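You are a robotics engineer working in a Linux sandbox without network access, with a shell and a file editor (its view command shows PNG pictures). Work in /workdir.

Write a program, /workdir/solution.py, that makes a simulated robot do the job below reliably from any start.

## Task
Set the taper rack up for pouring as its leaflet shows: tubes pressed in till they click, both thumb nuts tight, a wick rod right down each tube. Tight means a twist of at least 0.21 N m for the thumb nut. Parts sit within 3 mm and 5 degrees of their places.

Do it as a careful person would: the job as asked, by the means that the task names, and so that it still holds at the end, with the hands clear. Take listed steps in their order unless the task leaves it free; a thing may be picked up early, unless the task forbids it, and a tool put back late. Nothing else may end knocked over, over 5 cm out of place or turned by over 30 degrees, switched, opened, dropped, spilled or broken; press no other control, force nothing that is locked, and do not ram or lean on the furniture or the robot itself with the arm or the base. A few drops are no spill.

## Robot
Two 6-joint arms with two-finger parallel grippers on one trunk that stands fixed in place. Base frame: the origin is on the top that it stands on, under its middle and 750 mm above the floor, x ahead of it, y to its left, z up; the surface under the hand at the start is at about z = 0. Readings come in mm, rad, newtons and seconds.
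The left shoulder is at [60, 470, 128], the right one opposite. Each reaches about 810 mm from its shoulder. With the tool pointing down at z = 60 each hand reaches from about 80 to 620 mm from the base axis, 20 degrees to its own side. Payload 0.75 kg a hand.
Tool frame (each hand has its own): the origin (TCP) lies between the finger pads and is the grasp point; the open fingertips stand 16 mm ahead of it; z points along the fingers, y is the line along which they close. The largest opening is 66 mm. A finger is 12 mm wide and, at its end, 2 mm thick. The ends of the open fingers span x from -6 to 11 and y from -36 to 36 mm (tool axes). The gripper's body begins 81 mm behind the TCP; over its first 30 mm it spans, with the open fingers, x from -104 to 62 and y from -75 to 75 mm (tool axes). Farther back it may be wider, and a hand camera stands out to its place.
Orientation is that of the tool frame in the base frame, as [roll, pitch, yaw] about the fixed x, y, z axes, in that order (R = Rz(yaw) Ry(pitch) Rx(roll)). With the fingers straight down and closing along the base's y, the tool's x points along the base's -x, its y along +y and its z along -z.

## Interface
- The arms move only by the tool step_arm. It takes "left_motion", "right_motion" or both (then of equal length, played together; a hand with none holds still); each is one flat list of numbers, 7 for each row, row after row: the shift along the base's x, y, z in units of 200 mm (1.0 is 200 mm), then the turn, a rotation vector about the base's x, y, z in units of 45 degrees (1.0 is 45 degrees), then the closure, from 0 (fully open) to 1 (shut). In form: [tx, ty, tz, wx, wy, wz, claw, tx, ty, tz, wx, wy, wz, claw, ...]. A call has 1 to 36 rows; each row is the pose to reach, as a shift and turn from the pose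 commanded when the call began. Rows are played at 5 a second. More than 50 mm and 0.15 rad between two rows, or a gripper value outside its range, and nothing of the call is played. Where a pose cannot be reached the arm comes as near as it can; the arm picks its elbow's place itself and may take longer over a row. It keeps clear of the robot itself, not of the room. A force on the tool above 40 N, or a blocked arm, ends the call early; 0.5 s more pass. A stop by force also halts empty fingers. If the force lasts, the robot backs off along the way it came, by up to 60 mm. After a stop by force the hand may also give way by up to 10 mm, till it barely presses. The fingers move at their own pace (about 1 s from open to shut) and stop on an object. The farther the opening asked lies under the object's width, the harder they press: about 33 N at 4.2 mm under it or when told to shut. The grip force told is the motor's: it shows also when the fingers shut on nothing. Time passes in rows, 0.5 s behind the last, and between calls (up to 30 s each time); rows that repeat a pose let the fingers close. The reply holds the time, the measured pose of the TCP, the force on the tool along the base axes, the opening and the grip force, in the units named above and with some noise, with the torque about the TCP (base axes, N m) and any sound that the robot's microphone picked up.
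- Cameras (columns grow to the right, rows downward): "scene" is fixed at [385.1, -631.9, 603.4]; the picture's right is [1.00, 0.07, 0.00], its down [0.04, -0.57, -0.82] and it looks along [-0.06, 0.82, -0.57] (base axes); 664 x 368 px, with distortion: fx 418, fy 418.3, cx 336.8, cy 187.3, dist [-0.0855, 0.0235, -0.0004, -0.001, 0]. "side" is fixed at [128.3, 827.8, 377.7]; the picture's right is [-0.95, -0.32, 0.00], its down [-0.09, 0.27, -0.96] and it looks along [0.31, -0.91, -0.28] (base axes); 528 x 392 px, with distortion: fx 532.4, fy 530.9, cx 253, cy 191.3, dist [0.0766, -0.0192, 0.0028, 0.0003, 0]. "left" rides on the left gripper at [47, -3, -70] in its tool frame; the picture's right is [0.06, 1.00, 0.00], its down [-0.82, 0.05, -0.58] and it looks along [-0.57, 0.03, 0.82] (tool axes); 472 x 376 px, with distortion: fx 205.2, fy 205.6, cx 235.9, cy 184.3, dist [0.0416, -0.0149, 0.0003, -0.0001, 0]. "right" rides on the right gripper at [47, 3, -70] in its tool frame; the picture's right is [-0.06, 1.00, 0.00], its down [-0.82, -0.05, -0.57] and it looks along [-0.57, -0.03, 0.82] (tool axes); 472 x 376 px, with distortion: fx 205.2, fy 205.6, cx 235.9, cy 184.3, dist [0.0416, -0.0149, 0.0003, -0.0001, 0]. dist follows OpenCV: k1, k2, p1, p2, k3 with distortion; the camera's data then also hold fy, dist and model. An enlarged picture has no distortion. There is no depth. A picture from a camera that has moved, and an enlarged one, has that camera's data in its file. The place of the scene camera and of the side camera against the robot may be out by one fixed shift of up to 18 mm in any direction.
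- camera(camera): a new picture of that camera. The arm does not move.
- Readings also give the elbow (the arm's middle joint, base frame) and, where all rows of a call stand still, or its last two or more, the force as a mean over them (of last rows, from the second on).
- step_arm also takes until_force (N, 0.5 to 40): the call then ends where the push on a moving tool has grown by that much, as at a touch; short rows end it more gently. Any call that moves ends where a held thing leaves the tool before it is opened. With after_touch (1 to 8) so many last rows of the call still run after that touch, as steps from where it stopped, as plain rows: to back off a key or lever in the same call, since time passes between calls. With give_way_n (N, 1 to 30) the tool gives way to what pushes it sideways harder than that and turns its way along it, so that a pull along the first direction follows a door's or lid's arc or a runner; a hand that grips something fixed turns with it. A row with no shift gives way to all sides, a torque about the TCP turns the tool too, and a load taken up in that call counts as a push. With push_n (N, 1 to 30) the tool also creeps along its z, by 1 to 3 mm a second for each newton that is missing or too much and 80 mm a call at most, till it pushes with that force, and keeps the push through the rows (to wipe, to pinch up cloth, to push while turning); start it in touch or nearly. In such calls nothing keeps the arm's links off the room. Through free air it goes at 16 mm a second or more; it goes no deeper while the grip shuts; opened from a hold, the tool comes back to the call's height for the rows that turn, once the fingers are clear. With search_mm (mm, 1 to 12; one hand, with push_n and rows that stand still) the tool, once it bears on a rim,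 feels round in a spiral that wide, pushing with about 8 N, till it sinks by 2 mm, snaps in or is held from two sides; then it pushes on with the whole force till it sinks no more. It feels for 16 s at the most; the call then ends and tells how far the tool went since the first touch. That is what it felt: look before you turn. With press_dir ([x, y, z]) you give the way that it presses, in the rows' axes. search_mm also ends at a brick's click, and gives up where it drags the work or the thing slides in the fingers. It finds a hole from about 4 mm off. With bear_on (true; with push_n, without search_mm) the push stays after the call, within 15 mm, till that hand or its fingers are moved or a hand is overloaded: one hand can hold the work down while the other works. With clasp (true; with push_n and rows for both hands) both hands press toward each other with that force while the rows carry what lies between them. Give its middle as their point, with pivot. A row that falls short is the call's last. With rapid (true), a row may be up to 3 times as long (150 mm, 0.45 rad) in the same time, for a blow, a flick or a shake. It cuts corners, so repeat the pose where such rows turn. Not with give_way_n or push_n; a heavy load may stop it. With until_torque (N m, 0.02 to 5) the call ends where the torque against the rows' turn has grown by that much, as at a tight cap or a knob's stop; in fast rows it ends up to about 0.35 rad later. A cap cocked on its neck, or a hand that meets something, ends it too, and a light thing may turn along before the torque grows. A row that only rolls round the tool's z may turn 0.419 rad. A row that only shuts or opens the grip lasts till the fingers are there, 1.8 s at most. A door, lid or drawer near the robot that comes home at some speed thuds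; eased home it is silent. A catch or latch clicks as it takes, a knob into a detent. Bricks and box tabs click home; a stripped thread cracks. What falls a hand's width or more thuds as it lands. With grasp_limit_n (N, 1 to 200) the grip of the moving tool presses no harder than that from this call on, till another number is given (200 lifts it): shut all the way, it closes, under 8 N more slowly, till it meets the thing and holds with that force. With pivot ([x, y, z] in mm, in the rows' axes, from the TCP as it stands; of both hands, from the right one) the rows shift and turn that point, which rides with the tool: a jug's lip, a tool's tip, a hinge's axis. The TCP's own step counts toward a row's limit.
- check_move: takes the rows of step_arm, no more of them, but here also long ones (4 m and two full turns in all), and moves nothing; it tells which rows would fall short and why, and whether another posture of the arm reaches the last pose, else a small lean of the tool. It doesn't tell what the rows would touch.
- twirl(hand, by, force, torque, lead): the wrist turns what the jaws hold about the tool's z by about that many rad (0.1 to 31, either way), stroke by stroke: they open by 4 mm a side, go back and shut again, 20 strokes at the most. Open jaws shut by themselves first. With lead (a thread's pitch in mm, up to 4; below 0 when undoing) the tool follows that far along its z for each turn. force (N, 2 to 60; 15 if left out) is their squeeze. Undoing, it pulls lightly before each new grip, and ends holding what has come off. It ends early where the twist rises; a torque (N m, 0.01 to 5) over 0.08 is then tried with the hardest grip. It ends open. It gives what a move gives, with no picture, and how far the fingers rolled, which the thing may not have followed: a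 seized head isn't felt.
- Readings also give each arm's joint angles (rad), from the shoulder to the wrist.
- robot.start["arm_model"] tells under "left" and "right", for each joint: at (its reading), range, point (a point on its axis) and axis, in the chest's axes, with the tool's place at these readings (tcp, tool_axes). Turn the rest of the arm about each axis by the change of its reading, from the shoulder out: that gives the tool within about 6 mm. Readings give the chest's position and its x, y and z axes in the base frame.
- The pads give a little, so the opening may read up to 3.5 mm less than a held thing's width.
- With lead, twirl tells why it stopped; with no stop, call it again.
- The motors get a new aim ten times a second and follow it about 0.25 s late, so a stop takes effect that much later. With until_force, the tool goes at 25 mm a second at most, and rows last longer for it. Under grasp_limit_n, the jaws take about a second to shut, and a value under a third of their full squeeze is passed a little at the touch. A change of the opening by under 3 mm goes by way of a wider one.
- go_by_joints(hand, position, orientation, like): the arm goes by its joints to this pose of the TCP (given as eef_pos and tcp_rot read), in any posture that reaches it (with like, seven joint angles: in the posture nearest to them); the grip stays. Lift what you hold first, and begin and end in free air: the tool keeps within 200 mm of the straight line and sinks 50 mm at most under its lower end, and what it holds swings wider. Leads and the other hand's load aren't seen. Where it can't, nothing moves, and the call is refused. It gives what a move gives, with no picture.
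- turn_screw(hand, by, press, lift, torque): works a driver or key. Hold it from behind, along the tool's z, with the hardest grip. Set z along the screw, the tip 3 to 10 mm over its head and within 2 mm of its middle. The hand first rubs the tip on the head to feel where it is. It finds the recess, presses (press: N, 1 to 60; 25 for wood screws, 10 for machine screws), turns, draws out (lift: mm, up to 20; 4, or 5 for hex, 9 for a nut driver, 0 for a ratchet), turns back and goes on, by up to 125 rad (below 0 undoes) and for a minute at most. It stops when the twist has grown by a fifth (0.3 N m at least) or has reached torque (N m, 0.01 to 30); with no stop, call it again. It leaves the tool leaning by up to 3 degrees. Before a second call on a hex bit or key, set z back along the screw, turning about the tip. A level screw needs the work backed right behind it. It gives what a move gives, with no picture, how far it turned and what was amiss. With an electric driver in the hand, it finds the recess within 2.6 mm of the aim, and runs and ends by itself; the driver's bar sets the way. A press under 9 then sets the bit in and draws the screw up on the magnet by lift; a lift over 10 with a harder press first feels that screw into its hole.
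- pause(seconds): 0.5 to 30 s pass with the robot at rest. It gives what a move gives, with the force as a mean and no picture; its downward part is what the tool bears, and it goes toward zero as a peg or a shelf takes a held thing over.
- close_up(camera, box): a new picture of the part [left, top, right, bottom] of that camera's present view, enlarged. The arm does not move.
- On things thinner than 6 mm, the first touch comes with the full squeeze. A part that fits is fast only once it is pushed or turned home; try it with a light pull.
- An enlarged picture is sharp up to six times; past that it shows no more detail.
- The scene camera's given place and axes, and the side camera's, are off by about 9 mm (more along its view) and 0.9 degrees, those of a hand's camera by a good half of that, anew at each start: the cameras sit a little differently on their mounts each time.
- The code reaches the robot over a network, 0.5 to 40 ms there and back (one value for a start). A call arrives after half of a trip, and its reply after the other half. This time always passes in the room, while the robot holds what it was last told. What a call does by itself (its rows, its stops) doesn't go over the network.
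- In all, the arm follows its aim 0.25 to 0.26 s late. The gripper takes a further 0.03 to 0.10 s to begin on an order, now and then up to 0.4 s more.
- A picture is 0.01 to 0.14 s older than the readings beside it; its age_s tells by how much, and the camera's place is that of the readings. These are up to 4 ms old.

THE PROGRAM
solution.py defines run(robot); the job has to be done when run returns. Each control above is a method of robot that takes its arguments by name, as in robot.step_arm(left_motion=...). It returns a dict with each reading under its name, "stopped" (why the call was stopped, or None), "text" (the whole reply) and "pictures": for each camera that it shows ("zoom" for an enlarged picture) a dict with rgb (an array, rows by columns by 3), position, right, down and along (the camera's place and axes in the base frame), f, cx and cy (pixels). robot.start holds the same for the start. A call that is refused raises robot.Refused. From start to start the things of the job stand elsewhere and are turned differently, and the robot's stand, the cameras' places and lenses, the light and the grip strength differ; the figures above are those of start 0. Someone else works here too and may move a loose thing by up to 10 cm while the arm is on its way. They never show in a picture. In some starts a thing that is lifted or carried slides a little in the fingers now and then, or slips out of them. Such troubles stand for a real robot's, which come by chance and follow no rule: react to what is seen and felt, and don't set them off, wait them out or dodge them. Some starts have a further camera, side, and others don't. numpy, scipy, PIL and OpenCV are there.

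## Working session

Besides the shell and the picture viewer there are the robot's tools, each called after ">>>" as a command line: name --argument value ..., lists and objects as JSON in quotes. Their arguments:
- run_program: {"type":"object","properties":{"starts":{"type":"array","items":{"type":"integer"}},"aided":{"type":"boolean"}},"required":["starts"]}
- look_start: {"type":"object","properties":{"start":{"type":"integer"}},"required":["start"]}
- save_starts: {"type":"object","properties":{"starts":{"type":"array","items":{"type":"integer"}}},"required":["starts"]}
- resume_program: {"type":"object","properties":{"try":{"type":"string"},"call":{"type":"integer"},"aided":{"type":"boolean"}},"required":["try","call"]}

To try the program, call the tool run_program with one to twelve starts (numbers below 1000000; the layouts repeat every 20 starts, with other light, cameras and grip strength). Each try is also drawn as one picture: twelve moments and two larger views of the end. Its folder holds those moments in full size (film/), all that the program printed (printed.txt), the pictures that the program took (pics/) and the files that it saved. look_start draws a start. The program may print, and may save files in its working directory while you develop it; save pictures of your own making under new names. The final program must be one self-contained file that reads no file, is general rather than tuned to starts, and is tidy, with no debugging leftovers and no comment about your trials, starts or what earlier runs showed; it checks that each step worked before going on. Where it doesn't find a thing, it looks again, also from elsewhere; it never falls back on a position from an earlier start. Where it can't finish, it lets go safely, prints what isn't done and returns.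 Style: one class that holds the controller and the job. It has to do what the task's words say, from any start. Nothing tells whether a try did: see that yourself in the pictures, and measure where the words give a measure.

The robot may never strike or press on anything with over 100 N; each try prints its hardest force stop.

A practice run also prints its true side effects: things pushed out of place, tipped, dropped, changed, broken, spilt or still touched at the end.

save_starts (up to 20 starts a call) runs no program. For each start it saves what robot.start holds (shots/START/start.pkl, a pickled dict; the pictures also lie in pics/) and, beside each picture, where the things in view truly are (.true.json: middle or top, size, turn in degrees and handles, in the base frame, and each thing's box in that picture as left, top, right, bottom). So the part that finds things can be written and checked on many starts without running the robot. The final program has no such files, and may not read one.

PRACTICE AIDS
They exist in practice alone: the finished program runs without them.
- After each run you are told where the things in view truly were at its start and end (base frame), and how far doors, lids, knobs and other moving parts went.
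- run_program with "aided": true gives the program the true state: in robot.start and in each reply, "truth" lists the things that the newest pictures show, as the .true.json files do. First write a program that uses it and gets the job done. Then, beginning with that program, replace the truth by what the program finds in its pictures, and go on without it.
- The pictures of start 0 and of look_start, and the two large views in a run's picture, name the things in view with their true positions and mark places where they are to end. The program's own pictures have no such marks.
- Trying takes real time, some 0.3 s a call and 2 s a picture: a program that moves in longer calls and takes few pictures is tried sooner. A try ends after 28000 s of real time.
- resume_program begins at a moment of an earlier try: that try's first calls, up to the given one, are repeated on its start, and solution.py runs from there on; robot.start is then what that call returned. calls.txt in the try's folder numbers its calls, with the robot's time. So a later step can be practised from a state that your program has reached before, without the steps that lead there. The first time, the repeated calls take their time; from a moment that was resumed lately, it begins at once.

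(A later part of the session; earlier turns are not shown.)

```bash
cd /workdir; ls; wc -l src/*.py; cat build.sh; cat src/1geo.py src/2vis.py
```

```text
E_rack.pkl
E_rods.pkl
E_trough.pkl
E_tubes.pkl
__pycache__
base0.py
build.sh
ck.py
ck_data.py
dev.py
e1.py
f2.py
fing.pkl
geo.py
k2.py
kin.py
last.py
lay.py
lib.py
m3.py
meas.py
mont.py
ns.py
ns2.py
old
p1.py
p2.py
pics
rd.sh
reach.py
runs
shots
show.py
solution.py
src
start0
summ.py
t1.py
t2.py
t3.py
t4.py
t5.py
t6.py
t7.py
t8.py
vis.py
x_a.py
x_drop.py
x_settle.py
x_tube.py
  173 src/1geo.py
  216 src/2vis.py
  111 src/3shapes.py
   60 src/4find.py
  389 src/5job.py
  227 src/6steps.py
  204 src/7more.py
   39 src/7zrun.py
   77 src/8dev.py
    4 src/9run.py
 1500 total
#!/bin/bash
# usage: build.sh [experiment.py]
cd /workdir
if [ -n "$1" ]; then cat src/[1-7]*.py src/8dev.py "$@" > solution.py; else cat src/[1-7]*.py src/9run.py > solution.py; fi
python3 -m py_compile solution.py && wc -l solution.py
"""Sets up the taper rack: tubes, pouring trough, thumb nuts and wick rods, by hand camera and touch."""
import itertools
from types import SimpleNamespace

import cv2
import numpy as np
from scipy.spatial.transform import Rotation

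UP = np.array([0.0, 0.0, 1.0])
DEG = np.pi / 180


# Rigid poses are 4 x 4 matrices in mm; a twist is a rotation vector followed by a shift.

def turn(vector):
    return cv2.Rodrigues(np.array(vector, float))[0]


def turn_of(matrix):
    return Rotation.from_matrix(matrix).as_rotvec()


def pose(place=(0, 0, 0), axes=np.eye(3)):
    out = np.eye(4)
    out[:3, :3], out[:3, 3] = axes, place
    return out


def pose_of(place, axes):
    """A pose from a place and three rounded axis directions."""
    return pose(place, turn(turn_of(np.array(axes, float).T)))


def flat(x, y, yaw=0.0, z=0.0):
    return pose((x, y, z), turn(UP * yaw))


def inv(a):
    return pose(-a[:3, :3].T @ a[:3, 3], a[:3, :3].T)


def carry(a, points):
    return np.asarray(points, float) @ a[:3, :3].T + a[:3, 3]


def twisted(twist):
    return pose(twist[3:], turn(twist[:3]))


def twist_of(a):
    return np.r_[turn_of(a[:3, :3]), a[:3, 3]]


def apart(a, b):
    """The turn and shift, in base axes, that bring pose a to pose b."""
    return np.r_[turn_of(b[:3, :3] @ a[:3, :3].T), b[:3, 3] - a[:3, 3]]


def nudged(a, twist):
    return pose(a[:3, 3] + twist[3:], turn(twist[:3]) @ a[:3, :3])


def raised(a, height):
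    return pose(UP * height) @ a


def adjoint(a):
    out = np.kron(np.eye(2), a[:3, :3])
    out[3:, :3] = np.cross(a[:3, 3], a[:3, :3].T).T
    return out


def spread(angles, shifts):
    """Covariance of a twist from standard deviations in degrees and mm."""
    return np.diag(np.r_[np.ones(3) * angles * DEG, np.ones(3) * shifts] ** 2)


def unit(v):
    return v / (np.linalg.norm(v, axis=-1, keepdims=True) + 1e-12)


def wrap(angle, period=2 * np.pi):
    return (angle + period / 2) % period - period / 2


def heading(v):
    return np.arctan2(v[1], v[0])


def tool_axes(azimuth, tilt=0.0):
    """Fingers down, leaning by tilt toward the azimuth, closing along a level line."""
    return turn(UP * azimuth) @ turn([0, -tilt, 0]) @ np.diag([-1.0, 1.0, -1.0])


# The arm: its joints, and how the true joint angles differ from the read ones.

JOINTS, SHOULDER, ELBOW, WRIST, ROLL = [0, 1, 3, 4, 5, 6], 1, 2, 4, 5
FLAW_SPREAD = np.array([0.4, 1.2, 2.0, 2.5, 2.5, 1.5, 0.7, 2.0, 1.5, 1.5]) * DEG


def arm_of(start, hand):
    model, chest = start['arm_model'][hand], pose_of(start['chest position'], start['chest axes'])
    points = carry(chest, model['point'])[JOINTS]
    return SimpleNamespace(hand=hand, rest=np.array(model['at'])[JOINTS], limits=np.array(model['range'])[JOINTS],
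                           points=points, shoulder=points[1], tool=chest @ pose_of(model['tcp'], model['tool_axes']),
                           axes=unit(np.array(model['axis'])[JOINTS] @ chest[:3, :3].T))


def forward(arm, angles):
    """The tool's pose and, in columns, the turn and shift that each joint gives it."""
    link, axes, points = np.eye(4), [], []
    for point, axis, change in zip(arm.points, arm.axes, angles - arm.rest):
        axes.append(link[:3, :3] @ axis)
        points.append(carry(link, point))
        swing = turn(axis * change)
        link = link @ pose(point - swing @ point, swing)
    tool = link @ arm.tool
    return tool, np.c_[axes, np.cross(axes, tool[:3, 3] - points)].T


def flaw_effects(jacobian):
    """Joint errors per flaw: an offset for each joint, and a sag under the arm's weight for four."""
    return np.c_[np.eye(6), np.diag(jacobian[5] / 500)[:, 1:5]]


def dead_band(jacobian):
    """How far friction leaves each joint behind its command; the shoulder's grows with the arm's overhang."""
    return np.array([2.2, 0.032 * abs(jacobian[5, 1]), 6.5, 3.3, 3.5, 1.0]) * 1e-3


def solve(arm, goal, angles):
    """Joint angles for a tool pose, and by how much they miss it."""
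    scale = np.array([200, 200, 200, 1, 1, 1])
    for _ in range(40):
        tool, jacobian = forward(arm, angles)
        miss, jacobian = apart(tool, goal) * scale, jacobian * scale[:, None]
        step = np.linalg.solve(jacobian.T @ jacobian + 50 * np.eye(6), jacobian.T @ miss)
        if np.abs(step).max() < 2e-5:
            break
        angles = np.clip(angles + step * min(1, 0.4 / np.abs(step).max()), *(arm.limits + (0.1, -0.1)).T)
    return angles, np.abs(miss).max()


def stretch(arm, goal):
    """Distance from the shoulder to the wrist for a tool pose."""
    return np.linalg.norm(goal[:3, 3] - 200 * goal[:3, 2] - arm.shoulder)


def bearing(arm, point):
    return heading(point - arm.shoulder)


def reach(arm, points):
    """Level distance from the shoulder to each point."""
    return np.linalg.norm(np.asarray(points)[..., :2] - arm.shoulder[:2], axis=-1)


def leaned(arm, goal, point=(0, 0, 0), most=585):
    """The pose, leaning toward the shoulder about a point of the tool as far as the arm's length requires."""
    pivot = pose(carry(goal, point))
    axis = turn(UP * bearing(arm, pivot[:3, 3])) @ (0, -1, 0)
    for angle in np.arange(0, 60) * DEG:
        there = pivot @ pose(axes=turn(axis * angle)) @ inv(pivot) @ goal
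        if stretch(arm, there) < most:
            break
    return there


def posture(arm, goal):
    """Elbow-up joint angles for a tool pose, and by how much they miss it."""
    toward, sense = bearing(arm, goal[:3, 3] - 200 * goal[:3, 2]), np.sign(arm.axes[0, 2])
    roll = wrap(heading(goal[:3, 1]) - np.pi / 2 - toward)
    return solve(arm, goal, np.array([toward * sense, 0.2, 1.4, 0, 1.4, -roll * sense]))


# A shape is a list of edges that show in pictures and a list of solids that hide edges.

def line(a, b, step=6.0):
    a, b = np.array(a, float), np.array(b, float)
    count = max(2, int(np.linalg.norm(b - a) / step))
    return 'fixed', a + np.outer((np.arange(count) + 0.5) / count, b - a), np.tile(unit(b - a), (count, 1))


def ring(x, y, z, radius, count=24):
    angle = np.arange(count) * 2 * np.pi / count
    cos, sin = np.cos(angle), np.sin(angle)
    return 'fixed', np.c_[x + radius * cos, y + radius * sin, z + 0 * cos], np.c_[-sin, cos, 0 * cos]


def flanks(x, y, low, high, radius, step=5.0):
    count = max(2, int((high - low) / step))
    return 'flanks', np.array([x, y]), radius, low + (high - low) * (np.arange(count) + 0.5) / count


def frame(half_x, half_y, z, step=6.0):
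    corners = [(half_x, half_y, z), (-half_x, half_y, z), (-half_x, -half_y, z), (half_x, -half_y, z)]
    return [line(corners[i - 1], corners[i], step) for i in range(4)]


def slab(half_x, half_y, low, high, step=6.0):
    uprights = [line((i * half_x, j * half_y, low), (i * half_x, j * half_y, high), step)
                for i in (-1, 1) for j in (-1, 1)]
    return frame(half_x, half_y, low, step) + frame(half_x, half_y, high, step) + uprights


def box(low, high):
    return 'box', np.array(low, float), np.array(high, float)


def drum(x, y, low, high, radius):
    return 'drum', np.array([x, y, low], float), np.array([radius, radius, high], float)


def edge_points(edges, eye):
    """Points and tangents of the edges as they lie for a camera at eye, and the edge of each."""
    points, tangents = [], []
    for edge in edges:
        if edge[0] == 'fixed':
            points.append(edge[1])
            tangents.append(edge[2])
            continue
        _, middle, radius, heights = edge
        toward = eye[:2] - middle
        half = np.arccos(min(1.0, radius / (np.linalg.norm(toward) + 1e-9)))
        angle = np.repeat(heading(toward) + np.array([half, -half]), len(heights))
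        points.append(np.c_[middle + radius * np.c_[np.cos(angle), np.sin(angle)], np.tile(heights, 2)])
        tangents.append(np.outer(np.repeat([1, -1], len(heights)), UP))
    return np.vstack(points), np.vstack(tangents), np.repeat(np.arange(len(points)), [len(p) for p in points])


def hidden(points, eye, solids, grow=-0.4):
    """Which points lie behind one of the solids, seen from eye."""
    ray, out = eye - points, np.zeros(len(points), bool)
    with np.errstate(all='ignore'):
        for kind, low, high in solids:
            one, two = (low - grow - points) / ray, (high + grow - points) / ray
            enter, leave = np.minimum(one, two), np.maximum(one, two)
            if kind == 'drum':
                off, run = points[:, :2] - low[:2], ray[:, :2]
                a, b = (run * run).sum(1), (off * run).sum(1)
                root = np.sqrt(b * b - a * ((off * off).sum(1) - (high[0] + grow) ** 2))
                enter[:, :2], leave[:, :2] = ((-b - root) / a)[:, None], ((root - b) / a)[:, None]
            enter, leave = enter.max(1), leave.min(1)
            out |= (enter < leave) & (leave > 0) & (enter < 1)
    return out


# A shot is one picture with its lens data and the mask of the fingers.

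def pixels(shot, points):
    depth = np.maximum(points[..., 2], 1.0)
    x, y = points[..., 0] / depth, points[..., 1] / depth
    if 'dist' in shot:
        k1, k2, p1, p2 = (float(k) for k in shot['dist'][:4])
        square = np.minimum(x * x + y * y, 2.5)
        gain = 1 + square * (k1 + square * k2)
        x, y = (x * gain + 2 * p1 * x * y + p2 * (square + 2 * x * x),
                y * gain + 2 * p2 * x * y + p1 * (square + 2 * y * y))
    return np.stack([shot['f'] * x + shot['cx'], shot.get('fy', shot['f']) * y + shot['cy']], -1)


def in_view(shot, points, margin=4):
    spots = pixels(shot, points)
    height, width = shot['mask'].shape
    inside = (points[:, 2] > 10) & (spots > margin).all(1) & (spots < (width - 1 - margin, height - 1 - margin)).all(1)
    inside[inside] = ~shot['mask'][spots[inside, 1].astype(int), spots[inside, 0].astype(int)]
    return inside


def normals_of(shot, points, tangents):
    return unit(pixels(shot, points + 0.1 * tangents) - pixels(shot, points))[:, ::-1] * (1, -1)


def visible_edges(shape, seen, blockers=()):
    """Edge points, tangents and edge numbers of a shape at pose seen (camera axes) that nothing hides."""
    eye = inv(seen)[:3, 3]
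    points, tangents, number = edge_points(shape[0], eye)
    keep = ~hidden(points, eye, shape[1])
    for solids, where, grow in blockers:
        keep &= ~hidden(carry(inv(where) @ seen, points), inv(where)[:3, 3], solids, grow)
    return points[keep], tangents[keep], number[keep]


def nearest_edges(shot, spots, normals, span):
    """Offset along each normal to the likeliest picture edge, and that edge's contrast."""
    steps = np.arange(-np.ceil(span) - 1, np.ceil(span) + 1.1, 0.5)
    along = normals[:, ::-1] * (1, -1)
    profile = 0
    for side in (-1.2, 0, 1.2):
        at = ((spots + side * along)[:, None] + steps[None, :, None] * normals[:, None]).astype(np.float32)
        profile = profile + cv2.remap(shot['image'], at, None, cv2.INTER_CUBIC, borderMode=cv2.BORDER_REPLICATE) / 3
    slope = np.linalg.norm(profile[:, 2:] - profile[:, :-2], axis=2)
    contrast = slope[:, 1:-1] / (profile[:, 2:-2].mean(2) + 40)
    steps = steps[2:-2]
    peak = (slope[:, 1:-1] >= slope[:, 2:]) & (slope[:, 1:-1] > slope[:, :-2])
    best = (peak * contrast / (contrast + 0.1) * np.exp(-(steps / span) ** 2)).argmax(1)
    row = np.arange(len(spots))
    a, b, c = (slope[row, best + k] for k in range(3))
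    offset = steps[best] + np.clip(0.25 * (a - c) / np.minimum(a - 2 * b + c, -1e-6), -0.5, 0.5)
    return offset, (contrast * peak)[row, best]


def edge_field(shot, blur):
    """Strength of picture edges in eight directions, blurred, with a border of zeros."""
    if 'field' not in shot:
        image = cv2.GaussianBlur(np.log(shot['image'] + 20), (0, 0), 0.7)
        dx, dy = cv2.Sobel(image, -1, 1, 0) / 8, cv2.Sobel(image, -1, 0, 1) / 8
        xx, xy, yy = (dx * dx).sum(2), (dx * dy).sum(2), (dy * dy).sum(2)
        across = [np.sqrt(np.abs(xx * np.cos(a) ** 2 + xy * np.sin(2 * a) + yy * np.sin(a) ** 2), dtype=np.float32)
                  for a in np.arange(8) * np.pi / 8]
        layers = np.maximum(np.stack([across[k] - across[k - 4] for k in range(8)], -1), 0)
        shot['field'] = {0: layers / (layers + 0.04) * ~shot['mask'][..., None]}
    if blur not in shot['field']:
        soft = cv2.GaussianBlur(shot['field'][0], (0, 0), blur) * np.sqrt(blur)
        shot['field'][blur] = np.pad(soft, ((1, 1), (1, 1), (0, 0)))
    return shot['field'][blur]


def search(shape, seen, cov, shot, blockers, rng, count=1500):
    """Annealed particle search round the expected pose; returns a few good, distinct poses."""
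    points, tangents, _ = visible_edges(shape, seen, blockers)
    keep = carry(seen, points)[:, 2] > 20
    keep[keep] = (np.abs(pixels(shot, carry(seen, points[keep])) - (shot['cx'], shot['cy'])) < 320).all(1)
    if keep.sum() < 10:
        return [seen]
    keep = rng.permutation(np.nonzero(keep)[0])[:160]
    points, tangents = points[keep], tangents[keep]
    normals = normals_of(shot, carry(seen, points), tangents @ seen[:3, :3].T)
    layer = np.round(heading(normals.T) * 8 / np.pi).astype(int) % 8
    root, last = np.linalg.cholesky(cov), np.array(shot['mask'].shape[::-1]) + 1

    def merit(draws, blur):
        twists = draws @ root.T
        axes = (seen[:3, :3] @ Rotation.from_rotvec(twists[:, :3]).as_matrix()).astype(np.float32)
        moved = points.astype(np.float32) @ axes.transpose(0, 2, 1)
        moved += carry(seen, twists[:, 3:]).astype(np.float32)[:, None]
        at = np.clip((pixels(shot, moved) + 1.5).astype(int), 0, last)
        return edge_field(shot, blur)[at[..., 1], at[..., 0], layer].mean(1) - 0.002 * (draws ** 2).sum(1)

    draws = rng.normal(size=(3 * count, 6))
    for blur in (5, 5, 3, 3, 2, 2, 1, 1):
        elite = draws[np.argsort(-merit(draws, blur))[:count // 15]]
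        one, two, three = (elite[rng.integers(len(elite), size=count)] for _ in range(3))
        draws = np.vstack([elite, one + rng.uniform(0, 0.6, (count, 1)) * (two - three)
                           + rng.normal(size=(count, 6)) * 0.01 * blur])
    found = []
    for draw in draws[np.argsort(-merit(draws, 1))[:count // 10]]:
        there = seen @ twisted(root @ draw)
        spots = pixels(shot, carry(there, points))
        if len(found) < 4 and all(np.linalg.norm(spots - other, axis=1).mean() > 2 for _, other in found):
            found.append((there, spots))
    return [there for there, _ in found]


def refine(shape, seen, prior, cov, shots, blockers=(), spans=(4, 2.5, 1.5, 1.5)):
    """Fits a shape's edges to the shots. Returns its pose, the share of edges found and their information."""
    stiffness, share, information = np.linalg.inv(cov), 0.0, np.zeros((6, 6))
    for span in spans:
        points, tangents, _ = visible_edges(shape, seen, blockers)
        matches, total = [], 0
        for shot in shots:
            keep = np.nonzero(in_view(shot, carry(seen, points)))[0]
            if len(keep) == 0:
                continue
            there, slack = carry(seen, points[keep]), np.sqrt(shot['zoom'])
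            spots, normals = pixels(shot, there), normals_of(shot, there, tangents[keep] @ seen[:3, :3].T)
            offset, contrast = nearest_edges(shot, spots, normals, span * slack)
            good = contrast > 0.02
            total += len(keep)
            matches.append((shot, points[keep][good], (spots + offset[:, None] * normals)[good],
                            normals[good] / slack, contrast[good] / (contrast[good] + 0.04)))
        if sum(len(match[1]) for match in matches) < 12:
            return seen, 0.0, np.zeros((6, 6))
        for _ in range(3):
            rows, misses = [], []
            for shot, own, goal, normals, _ in matches:
                there = carry(seen, own)
                spots = pixels(shot, there)
                slope = np.stack([((pixels(shot, there + 0.01 * axis) - spots) * normals).sum(1) * 100
                                  for axis in seen[:3, :3].T], 1)
                rows.append(np.c_[np.cross(own, slope), slope])
                misses.append(((goal - spots) * normals).sum(1))
            rows, misses = np.vstack(rows), np.concatenate(misses)
            weight = np.concatenate([match[4] for match in matches]) / (1 + (misses / (0.45 * span)) ** 2) ** 2
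            information = (rows.T * weight) @ rows
            pull = (rows.T * weight) @ misses - stiffness @ twist_of(inv(prior) @ seen)
            seen = seen @ twisted(np.linalg.solve(information + stiffness, pull))
        share = np.exp(-(misses / 0.8) ** 2).sum() / total
    return seen, share, information
```

```bash
cd /workdir; cat src/3shapes.py src/4find.py
```

```text
# The parts, each in its own frame: z up, from the table for things that stand, from the top for tubes and rods.

HOLES, POSTS, SLOTS = (-60, -20, 20, 60), (-115, 115), ((-28, -28), (-28, 28), (28, 28), (28, -28))
BASE_TOP, SHOULDER_TOP, TUBE_TOP, STUD_TOP = 20.0, 98.0, 105.2, 118.0
PLATE_TOP, ROD_TOP, TUBE_LENGTH, ROD_LENGTH, PITCH = 106.0, 138.0, 96.0, 126.0, 1.25


def finger_shape(gap):
    edges = []
    for side in (-1, 1):
        outer, near, far = np.array([[8.28, gap / 2 + 1.61, 16], [8.28, gap / 2, 16], [-1.65, gap / 2, 16]])
        corners = np.array([outer + (7.8, 18, -40), outer, near, far, far + (-23.7, 6.6, -65)]) * (1, side, 1)
        edges += [line(corners[0], corners[1], 2), line(corners[2], corners[3], 1.5), line(corners[3], corners[4], 2.5)]
    return edges, []


def finger_mask(shot, mount, gap):
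    hull = np.array([[8.3, 1.6, 16], [8.3, 0, 16], [-1.7, 0, 16], [-27, 7, -55], [18, 26, -35], [24, 40, -45],
                     [10, 70, -70], [-27, 50, -80], [-27, 7, -80]]) + (0, gap / 2, 0)
    mask, lens = np.zeros(shot['rgb'].shape[:2], np.uint8), {key: shot[key] for key in ('f', 'cx', 'cy')}
    for side in (-1, 1):
        corners = carry(inv(mount), hull * (1, side, 1))
        corners[:, 2] = np.maximum(corners[:, 2], 5)
        cv2.fillConvexPoly(mask, cv2.convexHull(np.round(pixels(lens, corners)).astype(np.int32)), 1)
    return cv2.dilate(mask, np.ones((7, 7))) > 0


def rack_shape():
    edges = frame(135, 30, 2) + frame(134.8, 29.9, 19.6) + [ring(x, 0, 19.85, 8.05) for x in HOLES]
    solids = [box((-134.3, -29.3, 2), (134.3, 29.3, 19.6))]
    for x in POSTS:
        edges += [flanks(x, 0, 24, 96, 7.9), ring(x, 0, 19.9, 7.9, 16), ring(x, 0, 97.8, 7.9),
                  flanks(x, 0, 100, 116, 3.9, 3), ring(x, 0, STUD_TOP, 2.9, 12)]
        solids += [drum(x, 0, BASE_TOP, 97.8, 7.9), drum(x, 0, SHOULDER_TOP, 116.5, 3.9)]
    return edges, solids


def trough_shape():
    def rim(half_x, half_y, z):
        return ([line((i * half_x, -20, z), (i * half_x, 20, z)) for i in (-1, 1)]
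                + [line((-72, j * half_y, z), (72, j * half_y, z)) for j in (-1, 1)])

    edges = frame(130, 24.8, 0) + rim(78.7, 24.8, 19.6) + rim(76.3, 22.35, 19.6) + rim(76.3, 22.35, 7.6)
    edges += rim(78.7, 24.8, 7.6)[:2] + [ring(x, 0, 7.6, 12) for x in HOLES] + [ring(x, 0, 7.6, 4.8) for x in POSTS]
    solids = [box((-130, -24.8, 0), (130, 24.8, 7.6))]
    for i in (-1, 1):
        edges += [line((i * 130, -24.8, 7.6), (i * 130, 24.8, 7.6))]
        edges += [line((i * 130, j * 24.8, 7.6), (i * 80, j * 24.8, 7.6)) for j in (-1, 1)]
        solids += [box((-78.7, i * 23.6 - 1.25, 0), (78.7, i * 23.6 + 1.25, 19.6)),
                   box((i * 77.5 - 1.25, -24.8, 0), (i * 77.5 + 1.25, 24.8, 19.6))]
    return edges, solids


def block_shape(height):
    return slab(50, 50, 0, height, 4), [box((-50, -50, 0), (50, 50, height))]


def tube_shape():
    edges = [flanks(0, 0, -84, -2, 10.95, 4), ring(0, 0, 0, 8.5), ring(0, 0, -0.5, 10.8), ring(0, 0, -85, 10.9)]
    return edges, [drum(0, 0, -85, 0, 10.95)]


def rod_shape():
    edges = [flanks(0, 0, -16, -2, 5.9, 1.5), ring(0, 0, 0, 4.5), ring(0, 0, -1.7, 5.9), ring(0, 0, -17.6, 5.9),
             flanks(0, 0, -30, -19, 1.5, 3), flanks(0, 0, -92, -50, 1.5, 4)]
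    return edges, [drum(0, 0, -17.6, -1.7, 5.9), drum(0, 0, -48, -31, 7), drum(0, 0, -126, -18, 1.5)]


def nut_shape():
    edges = [ring(0, 0, 16, 13.05, 36), ring(0, 0, 16, 4.3), ring(0, 0, 4.65, 13.55, 36), flanks(0, 0, 5, 15, 13.55, 2)]
    return edges, [drum(0, 0, 4.65, 15.3, 13.45)]


def joined(shape, part, place, with_edges=True):
    """A shape with a part added at a place."""
    place = np.array(place, float)
    edges = [(edge[0], edge[1] + place, edge[2]) if edge[0] == 'fixed'
             else (edge[0], edge[1] + place[:2], edge[2], edge[3] + place[2]) for edge in part[0] if with_edges]
    solids = [(kind, low + place, high + (place if kind == 'box' else UP * place)) for kind, low, high in part[1]]
    return shape[0] + edges, shape[1] + solids


def surface(solids):
    """Points on the solids, dense enough to test the hand against."""
    points = []
    for kind, low, high in solids:
        if kind == 'drum':
            points += [ring(*low[:2], z, high[0], 12)[1] for z in np.arange(high[2], low[2], -12)]
        else:
            x, y = np.meshgrid(*(np.linspace(a, b, int((b - a) / 8) + 2) for a, b in zip(low[:2], high[:2])))
            points.append(np.c_[x.ravel(), y.ravel(), np.full(x.size, high[2])])
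    return np.vstack(points)


def clearance(tool, gap, points):
    """Least distance from the gripper at this pose to the points; below zero where one lies inside it."""
    x, y, z = carry(inv(tool), points).T
    back, y = 16 - z, np.abs(y)
    finger = [np.maximum(x - 9 - 0.2 * back, -0.94 * (x + 3 + 0.37 * back)),
              np.maximum(0.9 * (y - gap / 2 - 2 - 0.5 * back), gap / 2 - y), np.maximum(-back, back - 97)]
    body = [np.abs(x + 21) - 83, y - 75, z + 81]
    camera = [np.abs(x - 52) - 22, y - 25, z + 56]
    sides = np.array([finger, body, camera])
    return (np.linalg.norm(np.maximum(sides, 0), axis=1) + np.minimum(sides.max(1), 0)).min(initial=99)


def footprint_gap(thing, where, points):
    """Level distance from a thing's outline to each point."""
    return np.linalg.norm(np.maximum(np.abs(carry(inv(where), points)[:, :2]) - thing.size[:2], 0), axis=1)


# First sight of a thing: a patch of its colour and size in a top view of the table.

def likeness(name, red, green, blue):
    """How much colours, relative to the table's, look like the thing's."""
    light = (red + green + blue) / 3 + 0.02
    reddish = np.clip((red - green) / light * 4 - 1.4, 0, 1)
    if name == 'trough':
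        return reddish
    if name == 'rack':
        return np.clip((0.65 - light) * 5, 0, 1) * np.clip(2 - (red - blue) / light * 6, 0, 1)
    return np.clip((red - blue) / light * 6 - 0.6, 0, 1) * (1 - reddish)


def patch_scores(top, shown, cell, thing):
    """How well a rectangle of the thing's colour fits at each cell, and at which yaw."""
    like = (likeness(thing.name, *(top / np.median(top[shown], 0)).transpose(2, 0, 1)) * shown).astype(np.float32)
    half_x, half_y, _ = thing.size
    span = int(np.hypot(half_x + 20, half_y + 20) / cell)
    u, v = np.meshgrid(*2 * [np.arange(-span, span + 1) * cell])
    yaws, scores = np.arange(0, thing.period, 6 * DEG), []
    for yaw in yaws:
        cos, sin = np.cos(yaw), np.sin(yaw)
        out = np.maximum(np.abs(u * cos + v * sin) - half_x, np.abs(v * cos - u * sin) - half_y)
        inner, outer = out < 0, (out > 5) & (out < 18)
        scores.append(cv2.filter2D(like, -1, inner / inner.sum() - outer / outer.sum(), borderType=cv2.BORDER_CONSTANT))
    return np.max(scores, 0), yaws[np.argmax(scores, 0)]


def disc_scores(top, shown, cell):
    """How well an even, brassy or glaring disc with a dark hole, on bare table, fits at each cell."""
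    colour = np.log(top + 10)
    face, round_it = (np.array([np.roll(colour, np.round(at[:2] / cell).astype(int), (0, 1))
                                for at in ring(0, 0, 0, radius, 12)[1]]) for radius in (9, 26))
    middle, ground = face.mean(0), np.median(round_it, 0)
    contrast = np.linalg.norm(ground - middle, axis=2)
    uneven = sum(np.sort(np.linalg.norm(a - b, axis=3), 0)[8] for a, b in ((face, middle), (round_it, ground)))
    cast = ground - np.median(colour[shown], 0)
    strange = 2 * np.ptp(cast, axis=2) + np.abs(cast.mean(2)) / 2
    hole, tint = (middle - colour).mean(2), (middle - ground) @ (0.6, 0.5, -1)
    score = np.clip(hole * 4, 0, 1) * np.clip(tint * 10 + 0.8, 0, 1) * contrast / (contrast + 2 * uneven + 0.05)
    return score * shown / (1 + strange ** 2), 0 * score


def sightings(shot, camera, thing):
    """Likely places of a thing in a shot, as (score, x, y, yaw)."""
    cell, found = 2 if thing.name == 'nut' else 4, []
    x, y = np.meshgrid(np.arange(20, 560, cell), np.arange(-400, 540, cell))
    points = carry(inv(camera), np.c_[x.ravel(), y.ravel(), np.full(x.size, thing.size[2])])
    shown = in_view(shot, points, 1).reshape(x.shape)
    if shown.mean() < 0.01:
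        return found
    top = cv2.remap(shot['image'], pixels(shot, points).reshape(*x.shape, 2).astype(np.float32), None, cv2.INTER_LINEAR)
    score, yaw = disc_scores(top, shown, cell) if thing.name == 'nut' else patch_scores(top, shown, cell, thing)
    while score.max() > 0.2 and len(found) < 4:
        at = np.unravel_index(score.argmax(), score.shape)
        found.append((score[at], x[at], y[at], yaw[at]))
        score[np.hypot(x - x[at], y - y[at]) < sum(thing.size[:2])] = 0
    return found
```

```bash
cd /workdir; cat src/5job.py
```

```text
SAFE_HEIGHT, ROD_GRIP, ROD_RELEASE, WRIST_FRICTION = 160.0, 9.0, 162.0, 0.05
SURVEY = [('left', 130, 230, 0), ('left', 130, 230, 18), ('right', 130, -130, 0), ('right', 130, -130, 18)]
FURTHER_SURVEY = [('left', 300, 300, 8), ('right', 300, -200, 8), ('left', 260, 90, 10), ('left', 150, 420, 5),
                  ('right', 150, -300, 5)]


class Job:
    """Controller of both arms, and the job. A step that goes amiss raises RuntimeError."""

    def __init__(self, robot):
        self.robot, self.reading = robot, robot.start
        self.latched, self.tubes_in, self.nuts_on, self.rods_in = 0, [], [], []
        self.left, self.right = self.arms = [arm_of(robot.start, hand) for hand in ('left', 'right')]
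        self.state, self.cov = np.zeros(20), np.diag(np.tile(FLAW_SPREAD, 2) ** 2)
        self.rng = np.random.default_rng(0)
        for k, arm in enumerate(self.arms):
            arm.flaws, arm.lens = slice(10 * k, 10 * k + 10), robot.start['pictures'][arm.hand]
            arm.claw, arm.way, arm.aim, arm.load, arm.parked = 0.0, np.zeros(6), self.read(arm)[:3, :3], None, False
            given = pose_of(arm.lens['position'], [arm.lens[key] for key in ('right', 'down', 'along')])
            arm.mount = inv(self.read(arm)) @ given
        self.things = []
        self.rack = self.new_thing('rack', rack_shape(), (135, 30, 20), np.pi)
        self.rod_block = self.new_thing('rod block', block_shape(40), (50, 50, 40), np.pi / 2)
        self.tube_block = self.new_thing('tube block', block_shape(22), (50, 50, 22), np.pi / 2)
        self.trough = self.new_thing('trough', trough_shape(), (130, 25, 10), np.pi)
        self.nuts = [self.new_thing('nut', nut_shape(), (14, 14, 15), 0.1) for _ in POSTS]
        self.tube_block.parts = [(tube_shape(), (*slot, 107)) for slot in SLOTS]
        self.rod_block.parts = [(rod_shape(), (*slot, 134)) for slot in SLOTS]

    def new_thing(self, name, shape, size, period):
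        """A thing on the table; its x, y and yaw join the arms' flaws in the Kalman filter's state."""
        first = len(self.state)
        self.state, self.cov = np.pad(self.state, (0, 3)), np.pad(self.cov, (0, 3))
        self.things.append(SimpleNamespace(name=name, shape=shape, size=size, period=period, parts=[], pose=None,
                                           focus=size[2], slot=slice(first, first + 3)))
        return self.things[-1]

    # Readings

    def call(self, name, **arguments):
        try:
            reply = getattr(self.robot, name)(**arguments)
        except self.robot.Refused as refusal:
            raise RuntimeError(f'the robot refused a call: {refusal}') from refusal
        if 'left_eef_pos' in reply:
            self.reading = reply
        heard = str(reply.get('heard'))
        self.latched += heard.count('snap') - heard.count('pop')
        return reply

    def sense(self, arm, name):
        return np.array(self.reading[f'{arm.hand}_{name}'])

    def angles(self, arm):
        return self.sense(arm, 'joint angles')[JOINTS]

    def read(self, arm):
        return pose(self.sense(arm, 'eef_pos'), Rotation.from_euler('xyz', self.sense(arm, 'tcp_rot')).as_matrix())

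    def error(self, arm, angles):
        """How far the tool truly lies from where it is read, as far as the pictures have shown."""
        tool, jacobian = forward(arm, angles)
        return apart(tool, forward(arm, angles + flaw_effects(jacobian) @ self.state[arm.flaws])[0])

    def tool(self, arm):
        return nudged(self.read(arm), self.error(arm, self.angles(arm)))

    # Motion. Friction leaves each joint a dead band behind its command; arm.way tells on which side.

    def angles_for(self, arm, goal):
        rounding = apart(self.read(arm), forward(arm, self.angles(arm))[0])
        angles = posture(arm, goal)[0]
        for _ in range(3):
            angles = solve(arm, nudged(goal, rounding - self.error(arm, angles)), angles)[0]
        return angles

    def play(self, arm, twists, **options):
        """One row for each twist; arm.aim follows the commanded axes."""
        rows = [np.r_[twist[3:] / 200, twist[:3] / (45 * DEG), arm.claw] for twist in twists]
        reply = self.call('step_arm', **{f'{arm.hand}_motion': np.ravel(rows).tolist()}, **options)
        reset = 'now the measured' in (reply['stopped'] or '')
        arm.aim = self.read(arm)[:3, :3] if reset else turn(twists[-1][:3]) @ arm.aim
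        return reply

    def step(self, arm, twists, **options):
        """Plays turns and shifts from the commanded pose, with further rows where a step is too long."""
        path = [np.zeros(6)]
        for twist in twists:
            change = twist - path[-1]
            count = 1 + int(max(np.linalg.norm(change[:3]) / 0.145, np.linalg.norm(change[3:]) / 48))
            path += list(np.linspace(path[-1], twist, count + 1)[1:])
        return self.play(arm, path[1:37], **options)

    def glide(self, arm, end, pace, **options):
        """A straight, eased move of the TCP to these joint angles, led by the joints' dead bands."""
        start = self.angles(arm)
        first, jacobian = forward(arm, start)
        before, lead = first, arm.way * dead_band(jacobian)
        whole = apart(first, forward(arm, end)[0])
        count = int(min(30, 1 + max(np.linalg.norm(whole[3:]) / pace, np.linalg.norm(whole[:3]) / 0.085)))
        way, twists = arm.way, []
        for part in np.r_[np.arange(1, count + 1) / count, 1]:
            part = part * part * (3 - 2 * part)
            there, jacobian = forward(arm, start + part * (end - start))
            there[:3, 3] = first[:3, 3] + part * whole[3:]
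            way = np.clip(way + np.linalg.lstsq(jacobian, apart(before, there), rcond=None)[0] / 0.002, -1, 1)
            twists.append(apart(first, there) + jacobian @ (way * dead_band(jacobian) - lead))
            before = there
        arm.way, arm.parked = way, False
        return self.step(arm, twists, **options)

    def travel(self, arm, goal, pace=28.0, **options):
        start, end = self.angles(arm), self.angles_for(arm, goal)
        if np.linalg.norm(end - start) > 2.6:
            self.glide(arm, (start + end) / 2, pace, **options)
        return self.glide(arm, end, pace, **options)

    def lowest(self, arm):
        """The lowest point of the fingers or of what they hold, in tool axes."""
        return arm.load.tip if arm.load else np.array([0.0, 0.0, 16.0])

    def aloft(self, arm, goal):
        """The pose over this one at which the hand and its load pass above everything."""
        tip = self.lowest(arm)
        return leaned(arm, raised(goal, max(0, SAFE_HEIGHT - carry(goal, tip)[2])), tip)

    def rise(self, arm):
        if carry(self.tool(arm), self.lowest(arm))[2] < SAFE_HEIGHT - 15:
            self.travel(arm, self.aloft(arm, self.tool(arm)))

    def park(self, arm):
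        if not arm.parked:
            self.rise(arm)
            side = np.sign(arm.shoulder[1])
            self.travel(arm, pose((290, 400 * side, 280), tool_axes(-20 * DEG * side)))
            arm.parked = True

    def fly(self, arm, goal, **options):
        """Up, across and down to a pose, with the other arm out of the way."""
        self.park(self.right if arm is self.left else self.left)
        self.rise(arm)
        via = self.aloft(arm, goal)
        reply = self.travel(arm, via)
        return self.travel(arm, goal, 16, **options) if np.abs(via - goal).max() > 1e-6 else reply

    def approach(self, arm, goal):
        """Straight to a pose if the hand is close to it, else through the free air above."""
        off = apart(self.tool(arm), goal)
        if np.linalg.norm(off[3:5]) < 15 and np.linalg.norm(off[:3]) < 0.3:
            return self.travel(arm, goal, 12)
        return self.fly(arm, goal)

    def settle(self, arm, goal, points, tolerance=0.45):
        """Brings points of the tool (tool axes) over their goals. Each try comes in slowly and from the side
        that the joints turn from on the way down, so that their friction acts alike every time."""
        down = np.where(self.angles_for(arm, raised(goal, -10)) > self.angles_for(arm, goal), 1, -1)
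        down[SHOULDER] = 1
        for _ in range(8):
            here, jacobian = forward(arm, self.angles(arm))
            band = dead_band(jacobian)
            angles = self.angles_for(arm, goal) + (down - arm.way) * band
            reply = self.step(arm, [apart(here, forward(arm, angles - down * (2 * band + 0.016) * part)[0])
                                    for part in (1, 1, 0.7, 0.45, 0.25, 0.1, 0, 0)])
            arm.way = down
            if reply['stopped'] or self.sense(arm, 'ft_force')[2] > 8:
                raise RuntimeError('the hand met something in its way')
            miss = np.atleast_2d(carry(self.tool(arm), points) - carry(goal, points))
            if np.linalg.norm(miss[:, :2], axis=1).max() < tolerance and np.abs(miss[:, 2]).max() < 2:
                break
            tolerance *= 1.12

    def sink(self, arm, depth, force, pace=1.5):
        """Straight down, till the push has grown by force; tells whether it has."""
        depths = np.linspace(0, depth, min(35, int(depth / pace) + 1) + 1)[1:]
        return bool(self.step(arm, [np.r_[np.zeros(5), -z] for z in depths], until_force=force)['stopped'])

    def take_aim(self, arm):
        """Commands the pose that is read, so that the commanded axes are known exactly."""
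        place, angles = self.sense(arm, 'eef_pos') + 8 * UP, self.sense(arm, 'tcp_rot')
        self.call('go_by_joints', hand=arm.hand, position=place.tolist(), orientation=angles.tolist(),
                  like=self.sense(arm, 'joint angles').tolist())
        arm.aim, arm.way = Rotation.from_euler('xyz', angles).as_matrix(), np.zeros(6)

    def roll(self, arm, angle, pace=0.41, **options):
        """Turns the last joint alone, clockwise as the hand sees it."""
        angles = np.linspace(0, angle, int(abs(angle) / pace) + 2)[1:]
        return self.play(arm, [np.r_[arm.aim[:, 2] * wrap(part), 0, 0, 0] for part in angles], **options)

    def jaws(self, arm, gap, **options):
        arm.claw = float(np.clip(1 - gap / 66, 0, 1))
        return self.step(arm, [np.zeros(6)] * 2, **options)

    # Seeing

    def shoot(self, arm, points=None):
        """A picture of the hand's camera; given points in the base frame, an enlarged one round them."""
        if points is None:
            picture = self.call('camera', camera=arm.hand)['pictures'][arm.hand]
        else:
            size = np.array(arm.lens['rgb'].shape[1::-1])
            spots = np.clip(pixels(arm.lens, carry(inv(self.tool(arm) @ arm.mount), points)), 0, size)
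            half = size * np.clip(((np.ptp(spots, axis=0) + 24) / size).max(), 1 / 6, 0.6) / 2
            middle = np.clip((spots.min(0) + spots.max(0)) / 2, half, size - half)
            corners = np.r_[middle - half, middle + half].astype(int).tolist()
            picture = self.call('close_up', camera=arm.hand, box=corners)['pictures']['zoom']
        shot = dict(picture, image=picture['rgb'].astype(np.float32), zoom=picture['f'] / arm.lens['f'],
                    arm=arm, read=self.read(arm), angles=self.angles(arm))
        shot['mask'] = finger_mask(shot, arm.mount, self.sense(arm, 'finger_gap'))
        return shot

    def camera(self, shot):
        return nudged(shot['read'], self.error(shot['arm'], shot['angles'])) @ shot['arm'].mount

    def fit(self, shape, expected, cov, shots, blockers=()):
        """The best fit of a shape near its expected pose in camera axes: pose, share of edges found, information."""
        starts = [expected] + search(shape, expected, cov, shots[0], blockers, self.rng)
        fits = [refine(shape, start, expected, cov, shots[:1], blockers) for start in starts]
        best = max(fits, key=lambda fit: fit[1])
        return refine(shape, best[0], expected, cov, shots, blockers) if len(shots) > 1 else best

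    def calibrate(self, arm):
        """Finds how the camera sits on the hand from the outline of the open fingers."""
        tips = carry(self.tool(arm), [(8, -45, 16), (8, 45, 16), (-10, 0, -10)])
        shots = [dict(shot, mask=shot['mask'] & False) for shot in (self.shoot(arm), self.shoot(arm, tips))]
        cov = adjoint(arm.mount) @ spread(0.4, (4, 4, 8)) @ adjoint(arm.mount).T
        seen, share, _ = self.fit(finger_shape(66), inv(arm.mount), cov, shots)
        if share > 0.7:
            arm.mount = inv(seen)
        return share > 0.7

    def where(self, thing):
        return flat(*self.state[thing.slot])

    def whole(self, thing):
        """A thing's shape with the solids of the parts that stand in it."""
        shape = thing.shape
        for part, place in thing.parts:
            shape = joined(shape, part, place, False)
        return shape

    def extent(self, thing):
        return carry(self.where(thing), surface(self.whole(thing)[1]))

    def blockers(self, shot, but=None):
        """What may hide edges in a shot: solids, their pose in camera axes, and a margin."""
        arm, to_camera = shot['arm'], inv(self.camera(shot))
        found = [(self.whole(thing)[1], to_camera @ self.where(thing), 1.0) for thing in self.things
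                 if thing is not but and thing.pose is not None]
        return found + ([(arm.load.shape[1], inv(arm.mount) @ arm.load.held, 1.5)] if arm.load else [])

    def suppose(self, thing, place, doubt):
        """Starts a thing's estimate afresh."""
        self.state[thing.slot] = place
        self.cov[thing.slot, :] = self.cov[:, thing.slot] = 0
        self.cov[thing.slot, thing.slot] = np.diag(np.square(doubt))

    def locate(self, thing, shots):
        """Fits a thing in shots from one pose, and learns its place and the arm's flaws from that."""
        arm, where = shots[0]['arm'], self.where(thing)
        camera, jacobian = self.camera(shots[0]), forward(arm, shots[0]['angles'])[1]
        from_tool = adjoint(inv(where) @ pose(shots[0]['read'][:3, 3]))
        effect = np.zeros((6, len(self.state)))
        effect[:, arm.flaws] = -from_tool @ jacobian @ flaw_effects(jacobian)
        effect[:, thing.slot] = adjoint(pose(axes=where[:3, :3].T))[:, [3, 4, 2]]
        cov = effect @ self.cov @ effect.T + from_tool @ spread(0.2, 0.7) @ from_tool.T
        expected = inv(camera) @ where
        seen, share, information = self.fit(self.whole(thing), expected, cov, shots, self.blockers(shots[0], thing))
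        if share < (0.63 if thing.name == 'nut' else 0.55):
            return False
        self.state = self.state + self.cov @ effect.T @ np.linalg.solve(cov, twist_of(inv(expected) @ seen))
        gain = np.linalg.solve(np.eye(6) + information @ cov, information)
        self.cov = self.cov - self.cov @ effect.T @ gain @ effect @ self.cov
        thing.pose = self.camera(shots[0]) @ seen
        return True

    def look(self, arm, thing, focus=None):
        """Locates a thing from where the hand is; returns the shots, or None if it is not where it was."""
        self.cov[thing.slot, thing.slot] += np.diag([2, 2, 0.015]) ** 2
        shots = [self.shoot(arm), self.shoot(arm, self.extent(thing) if focus is None else focus)]
        return shots if self.locate(thing, shots) else None

    def spot(self, shape, expected, cov, shots, but=None):
        """Pose of a part in the base frame, and the share of its edges found."""
        camera = self.camera(shots[0])
        seen, share, _ = self.fit(shape, inv(camera) @ expected, cov, shots, self.blockers(shots[0], but))
        return camera @ seen, share

    def slots(self, block, shots):
        """Fits the block's kind of part in each of its slots: (share of edges found, slot, pose), best first."""
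        parts, found = block.parts, []
        shape, (_, _, top) = parts[0]
        lean = 1.5 if block is self.rod_block else 0.7
        foot = adjoint(pose((0, 0, block.size[2] - top)))
        cov = foot @ spread((lean, lean, 0.01), (0.6, 0.6, 0.5)) @ foot.T
        for slot in SLOTS:
            block.parts = [(shape, (*other, top)) for other in SLOTS if other != slot]
            where, share = self.spot(shape, block.pose @ pose((*slot, top)), cov, shots)
            found.append((share, (*slot, top), where))
        block.parts = parts
        return sorted(found, key=lambda entry: -entry[0])

    def view(self, arm, point, distance, azimuth, tilt=0.0):
        """Brings a point into the free part of the hand's picture, leaning as little as the reach allows."""
        axes, aim = tool_axes(azimuth, tilt), arm.mount[:3, 3] + distance * unit(np.array([-0.2, 0, 1]))
        goal = leaned(arm, pose(point - axes @ aim, axes), aim, 570)
        self.fly(arm, self.aloft(arm, goal))

    def view_thing(self, arm, thing):
        x, y, yaw = self.state[thing.slot]
        point = np.array([x, y, thing.focus])
        azimuth = bearing(arm, point)
        if thing.period > 2:
            azimuth += wrap(yaw + np.pi / 2 - azimuth, np.pi)
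        self.view(arm, point, 240, azimuth)

    def nearest_arm(self, point):
        return min(self.arms, key=lambda arm: reach(arm, point))

    def overview(self, hand, x, y, tilt):
        arm, axes = getattr(self, hand), tool_axes(0, tilt * DEG)
        self.rise(arm)
        self.travel(arm, leaned(arm, pose(np.array([x, y, 400]) - axes @ arm.mount[:3, 3], axes)))
        return self.shoot(arm)

    def room_round(self, thing, point):
        """Level distance from a point to the nearest known thing but this one."""
        return min([footprint_gap(other, self.where(other), [point])[0] for other in self.things
                    if other is not thing and other.pose is not None], default=np.inf)

    def pick_out(self, thing, shots, arm=None):
        """Takes a close look at the likeliest sightings of a thing till one fits it."""
        tried = []
        for _, x, y, yaw in sorted((seen for shot in shots for seen in sightings(shot, self.camera(shot), thing)), reverse=True):
            point = np.array([x, y, 0])
            if len(tried) == 3 or any(np.hypot(x - u, y - v) < 25 for u, v in tried) or self.room_round(thing, point) < 12:
                continue
            tried.append((x, y))
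            looker = arm or self.nearest_arm(point)
            self.suppose(thing, (x, y, yaw), (20, 20, 0.12))
            self.view_thing(looker, thing)
            shot, known = self.shoot(looker), (self.state.copy(), self.cov.copy())
            if self.locate(thing, [shot]) and self.room_round(thing, self.where(thing)[:3, 3]) > 8:
                if not thing.parts or self.slots(thing, [shot, self.shoot(looker, self.extent(thing))])[0][0] > 0.55:
                    return True
            (self.state, self.cov), thing.pose = known, None
        return False

    def find(self, thing, shots=(), arm=None):
        """Finds a thing in the given shots, or else in new ones from above the whole table."""
        thing.pose = None
        if self.pick_out(thing, shots, arm):
            return
        for hand, *place in SURVEY + FURTHER_SURVEY:
            self.park(self.right if hand == 'left' else self.left)
            if self.pick_out(thing, [self.overview(hand, *place)], arm):
                return
        raise RuntimeError(f'the {thing.name} is not to be seen')

    def inspect(self, arm, thing):
        """Close shots of a thing, after finding it again if it has been moved."""
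        for _ in range(3):
            if thing.pose is not None:
                self.view_thing(arm, thing)
                shots = self.look(arm, thing)
                if shots:
                    return shots
            point = self.where(thing)[:3, 3]
            self.view(arm, point, 400, bearing(arm, point))
            self.find(thing, [self.shoot(arm)], arm)
        raise RuntimeError(f'the {thing.name} does not show clearly')

    def survey(self):
        shots = []
        for arm in self.arms:
            self.rise(arm)
        for hand, *place in SURVEY:
            shots.append(self.overview(hand, *place))
            arm = shots[-1]['arm']
            if not getattr(arm, 'calibrated', False):
                arm.calibrated = self.calibrate(arm)
        self.find(self.rack, shots, self.left)
        self.rack.home = self.where(self.rack)
        self.find(self.tube_block, shots[:2], self.left)
        self.inspect(self.right, self.rack)
        self.find(self.rod_block, shots[2:], self.right)
        for thing in [self.trough] + self.nuts:
            self.find(thing, shots)
```

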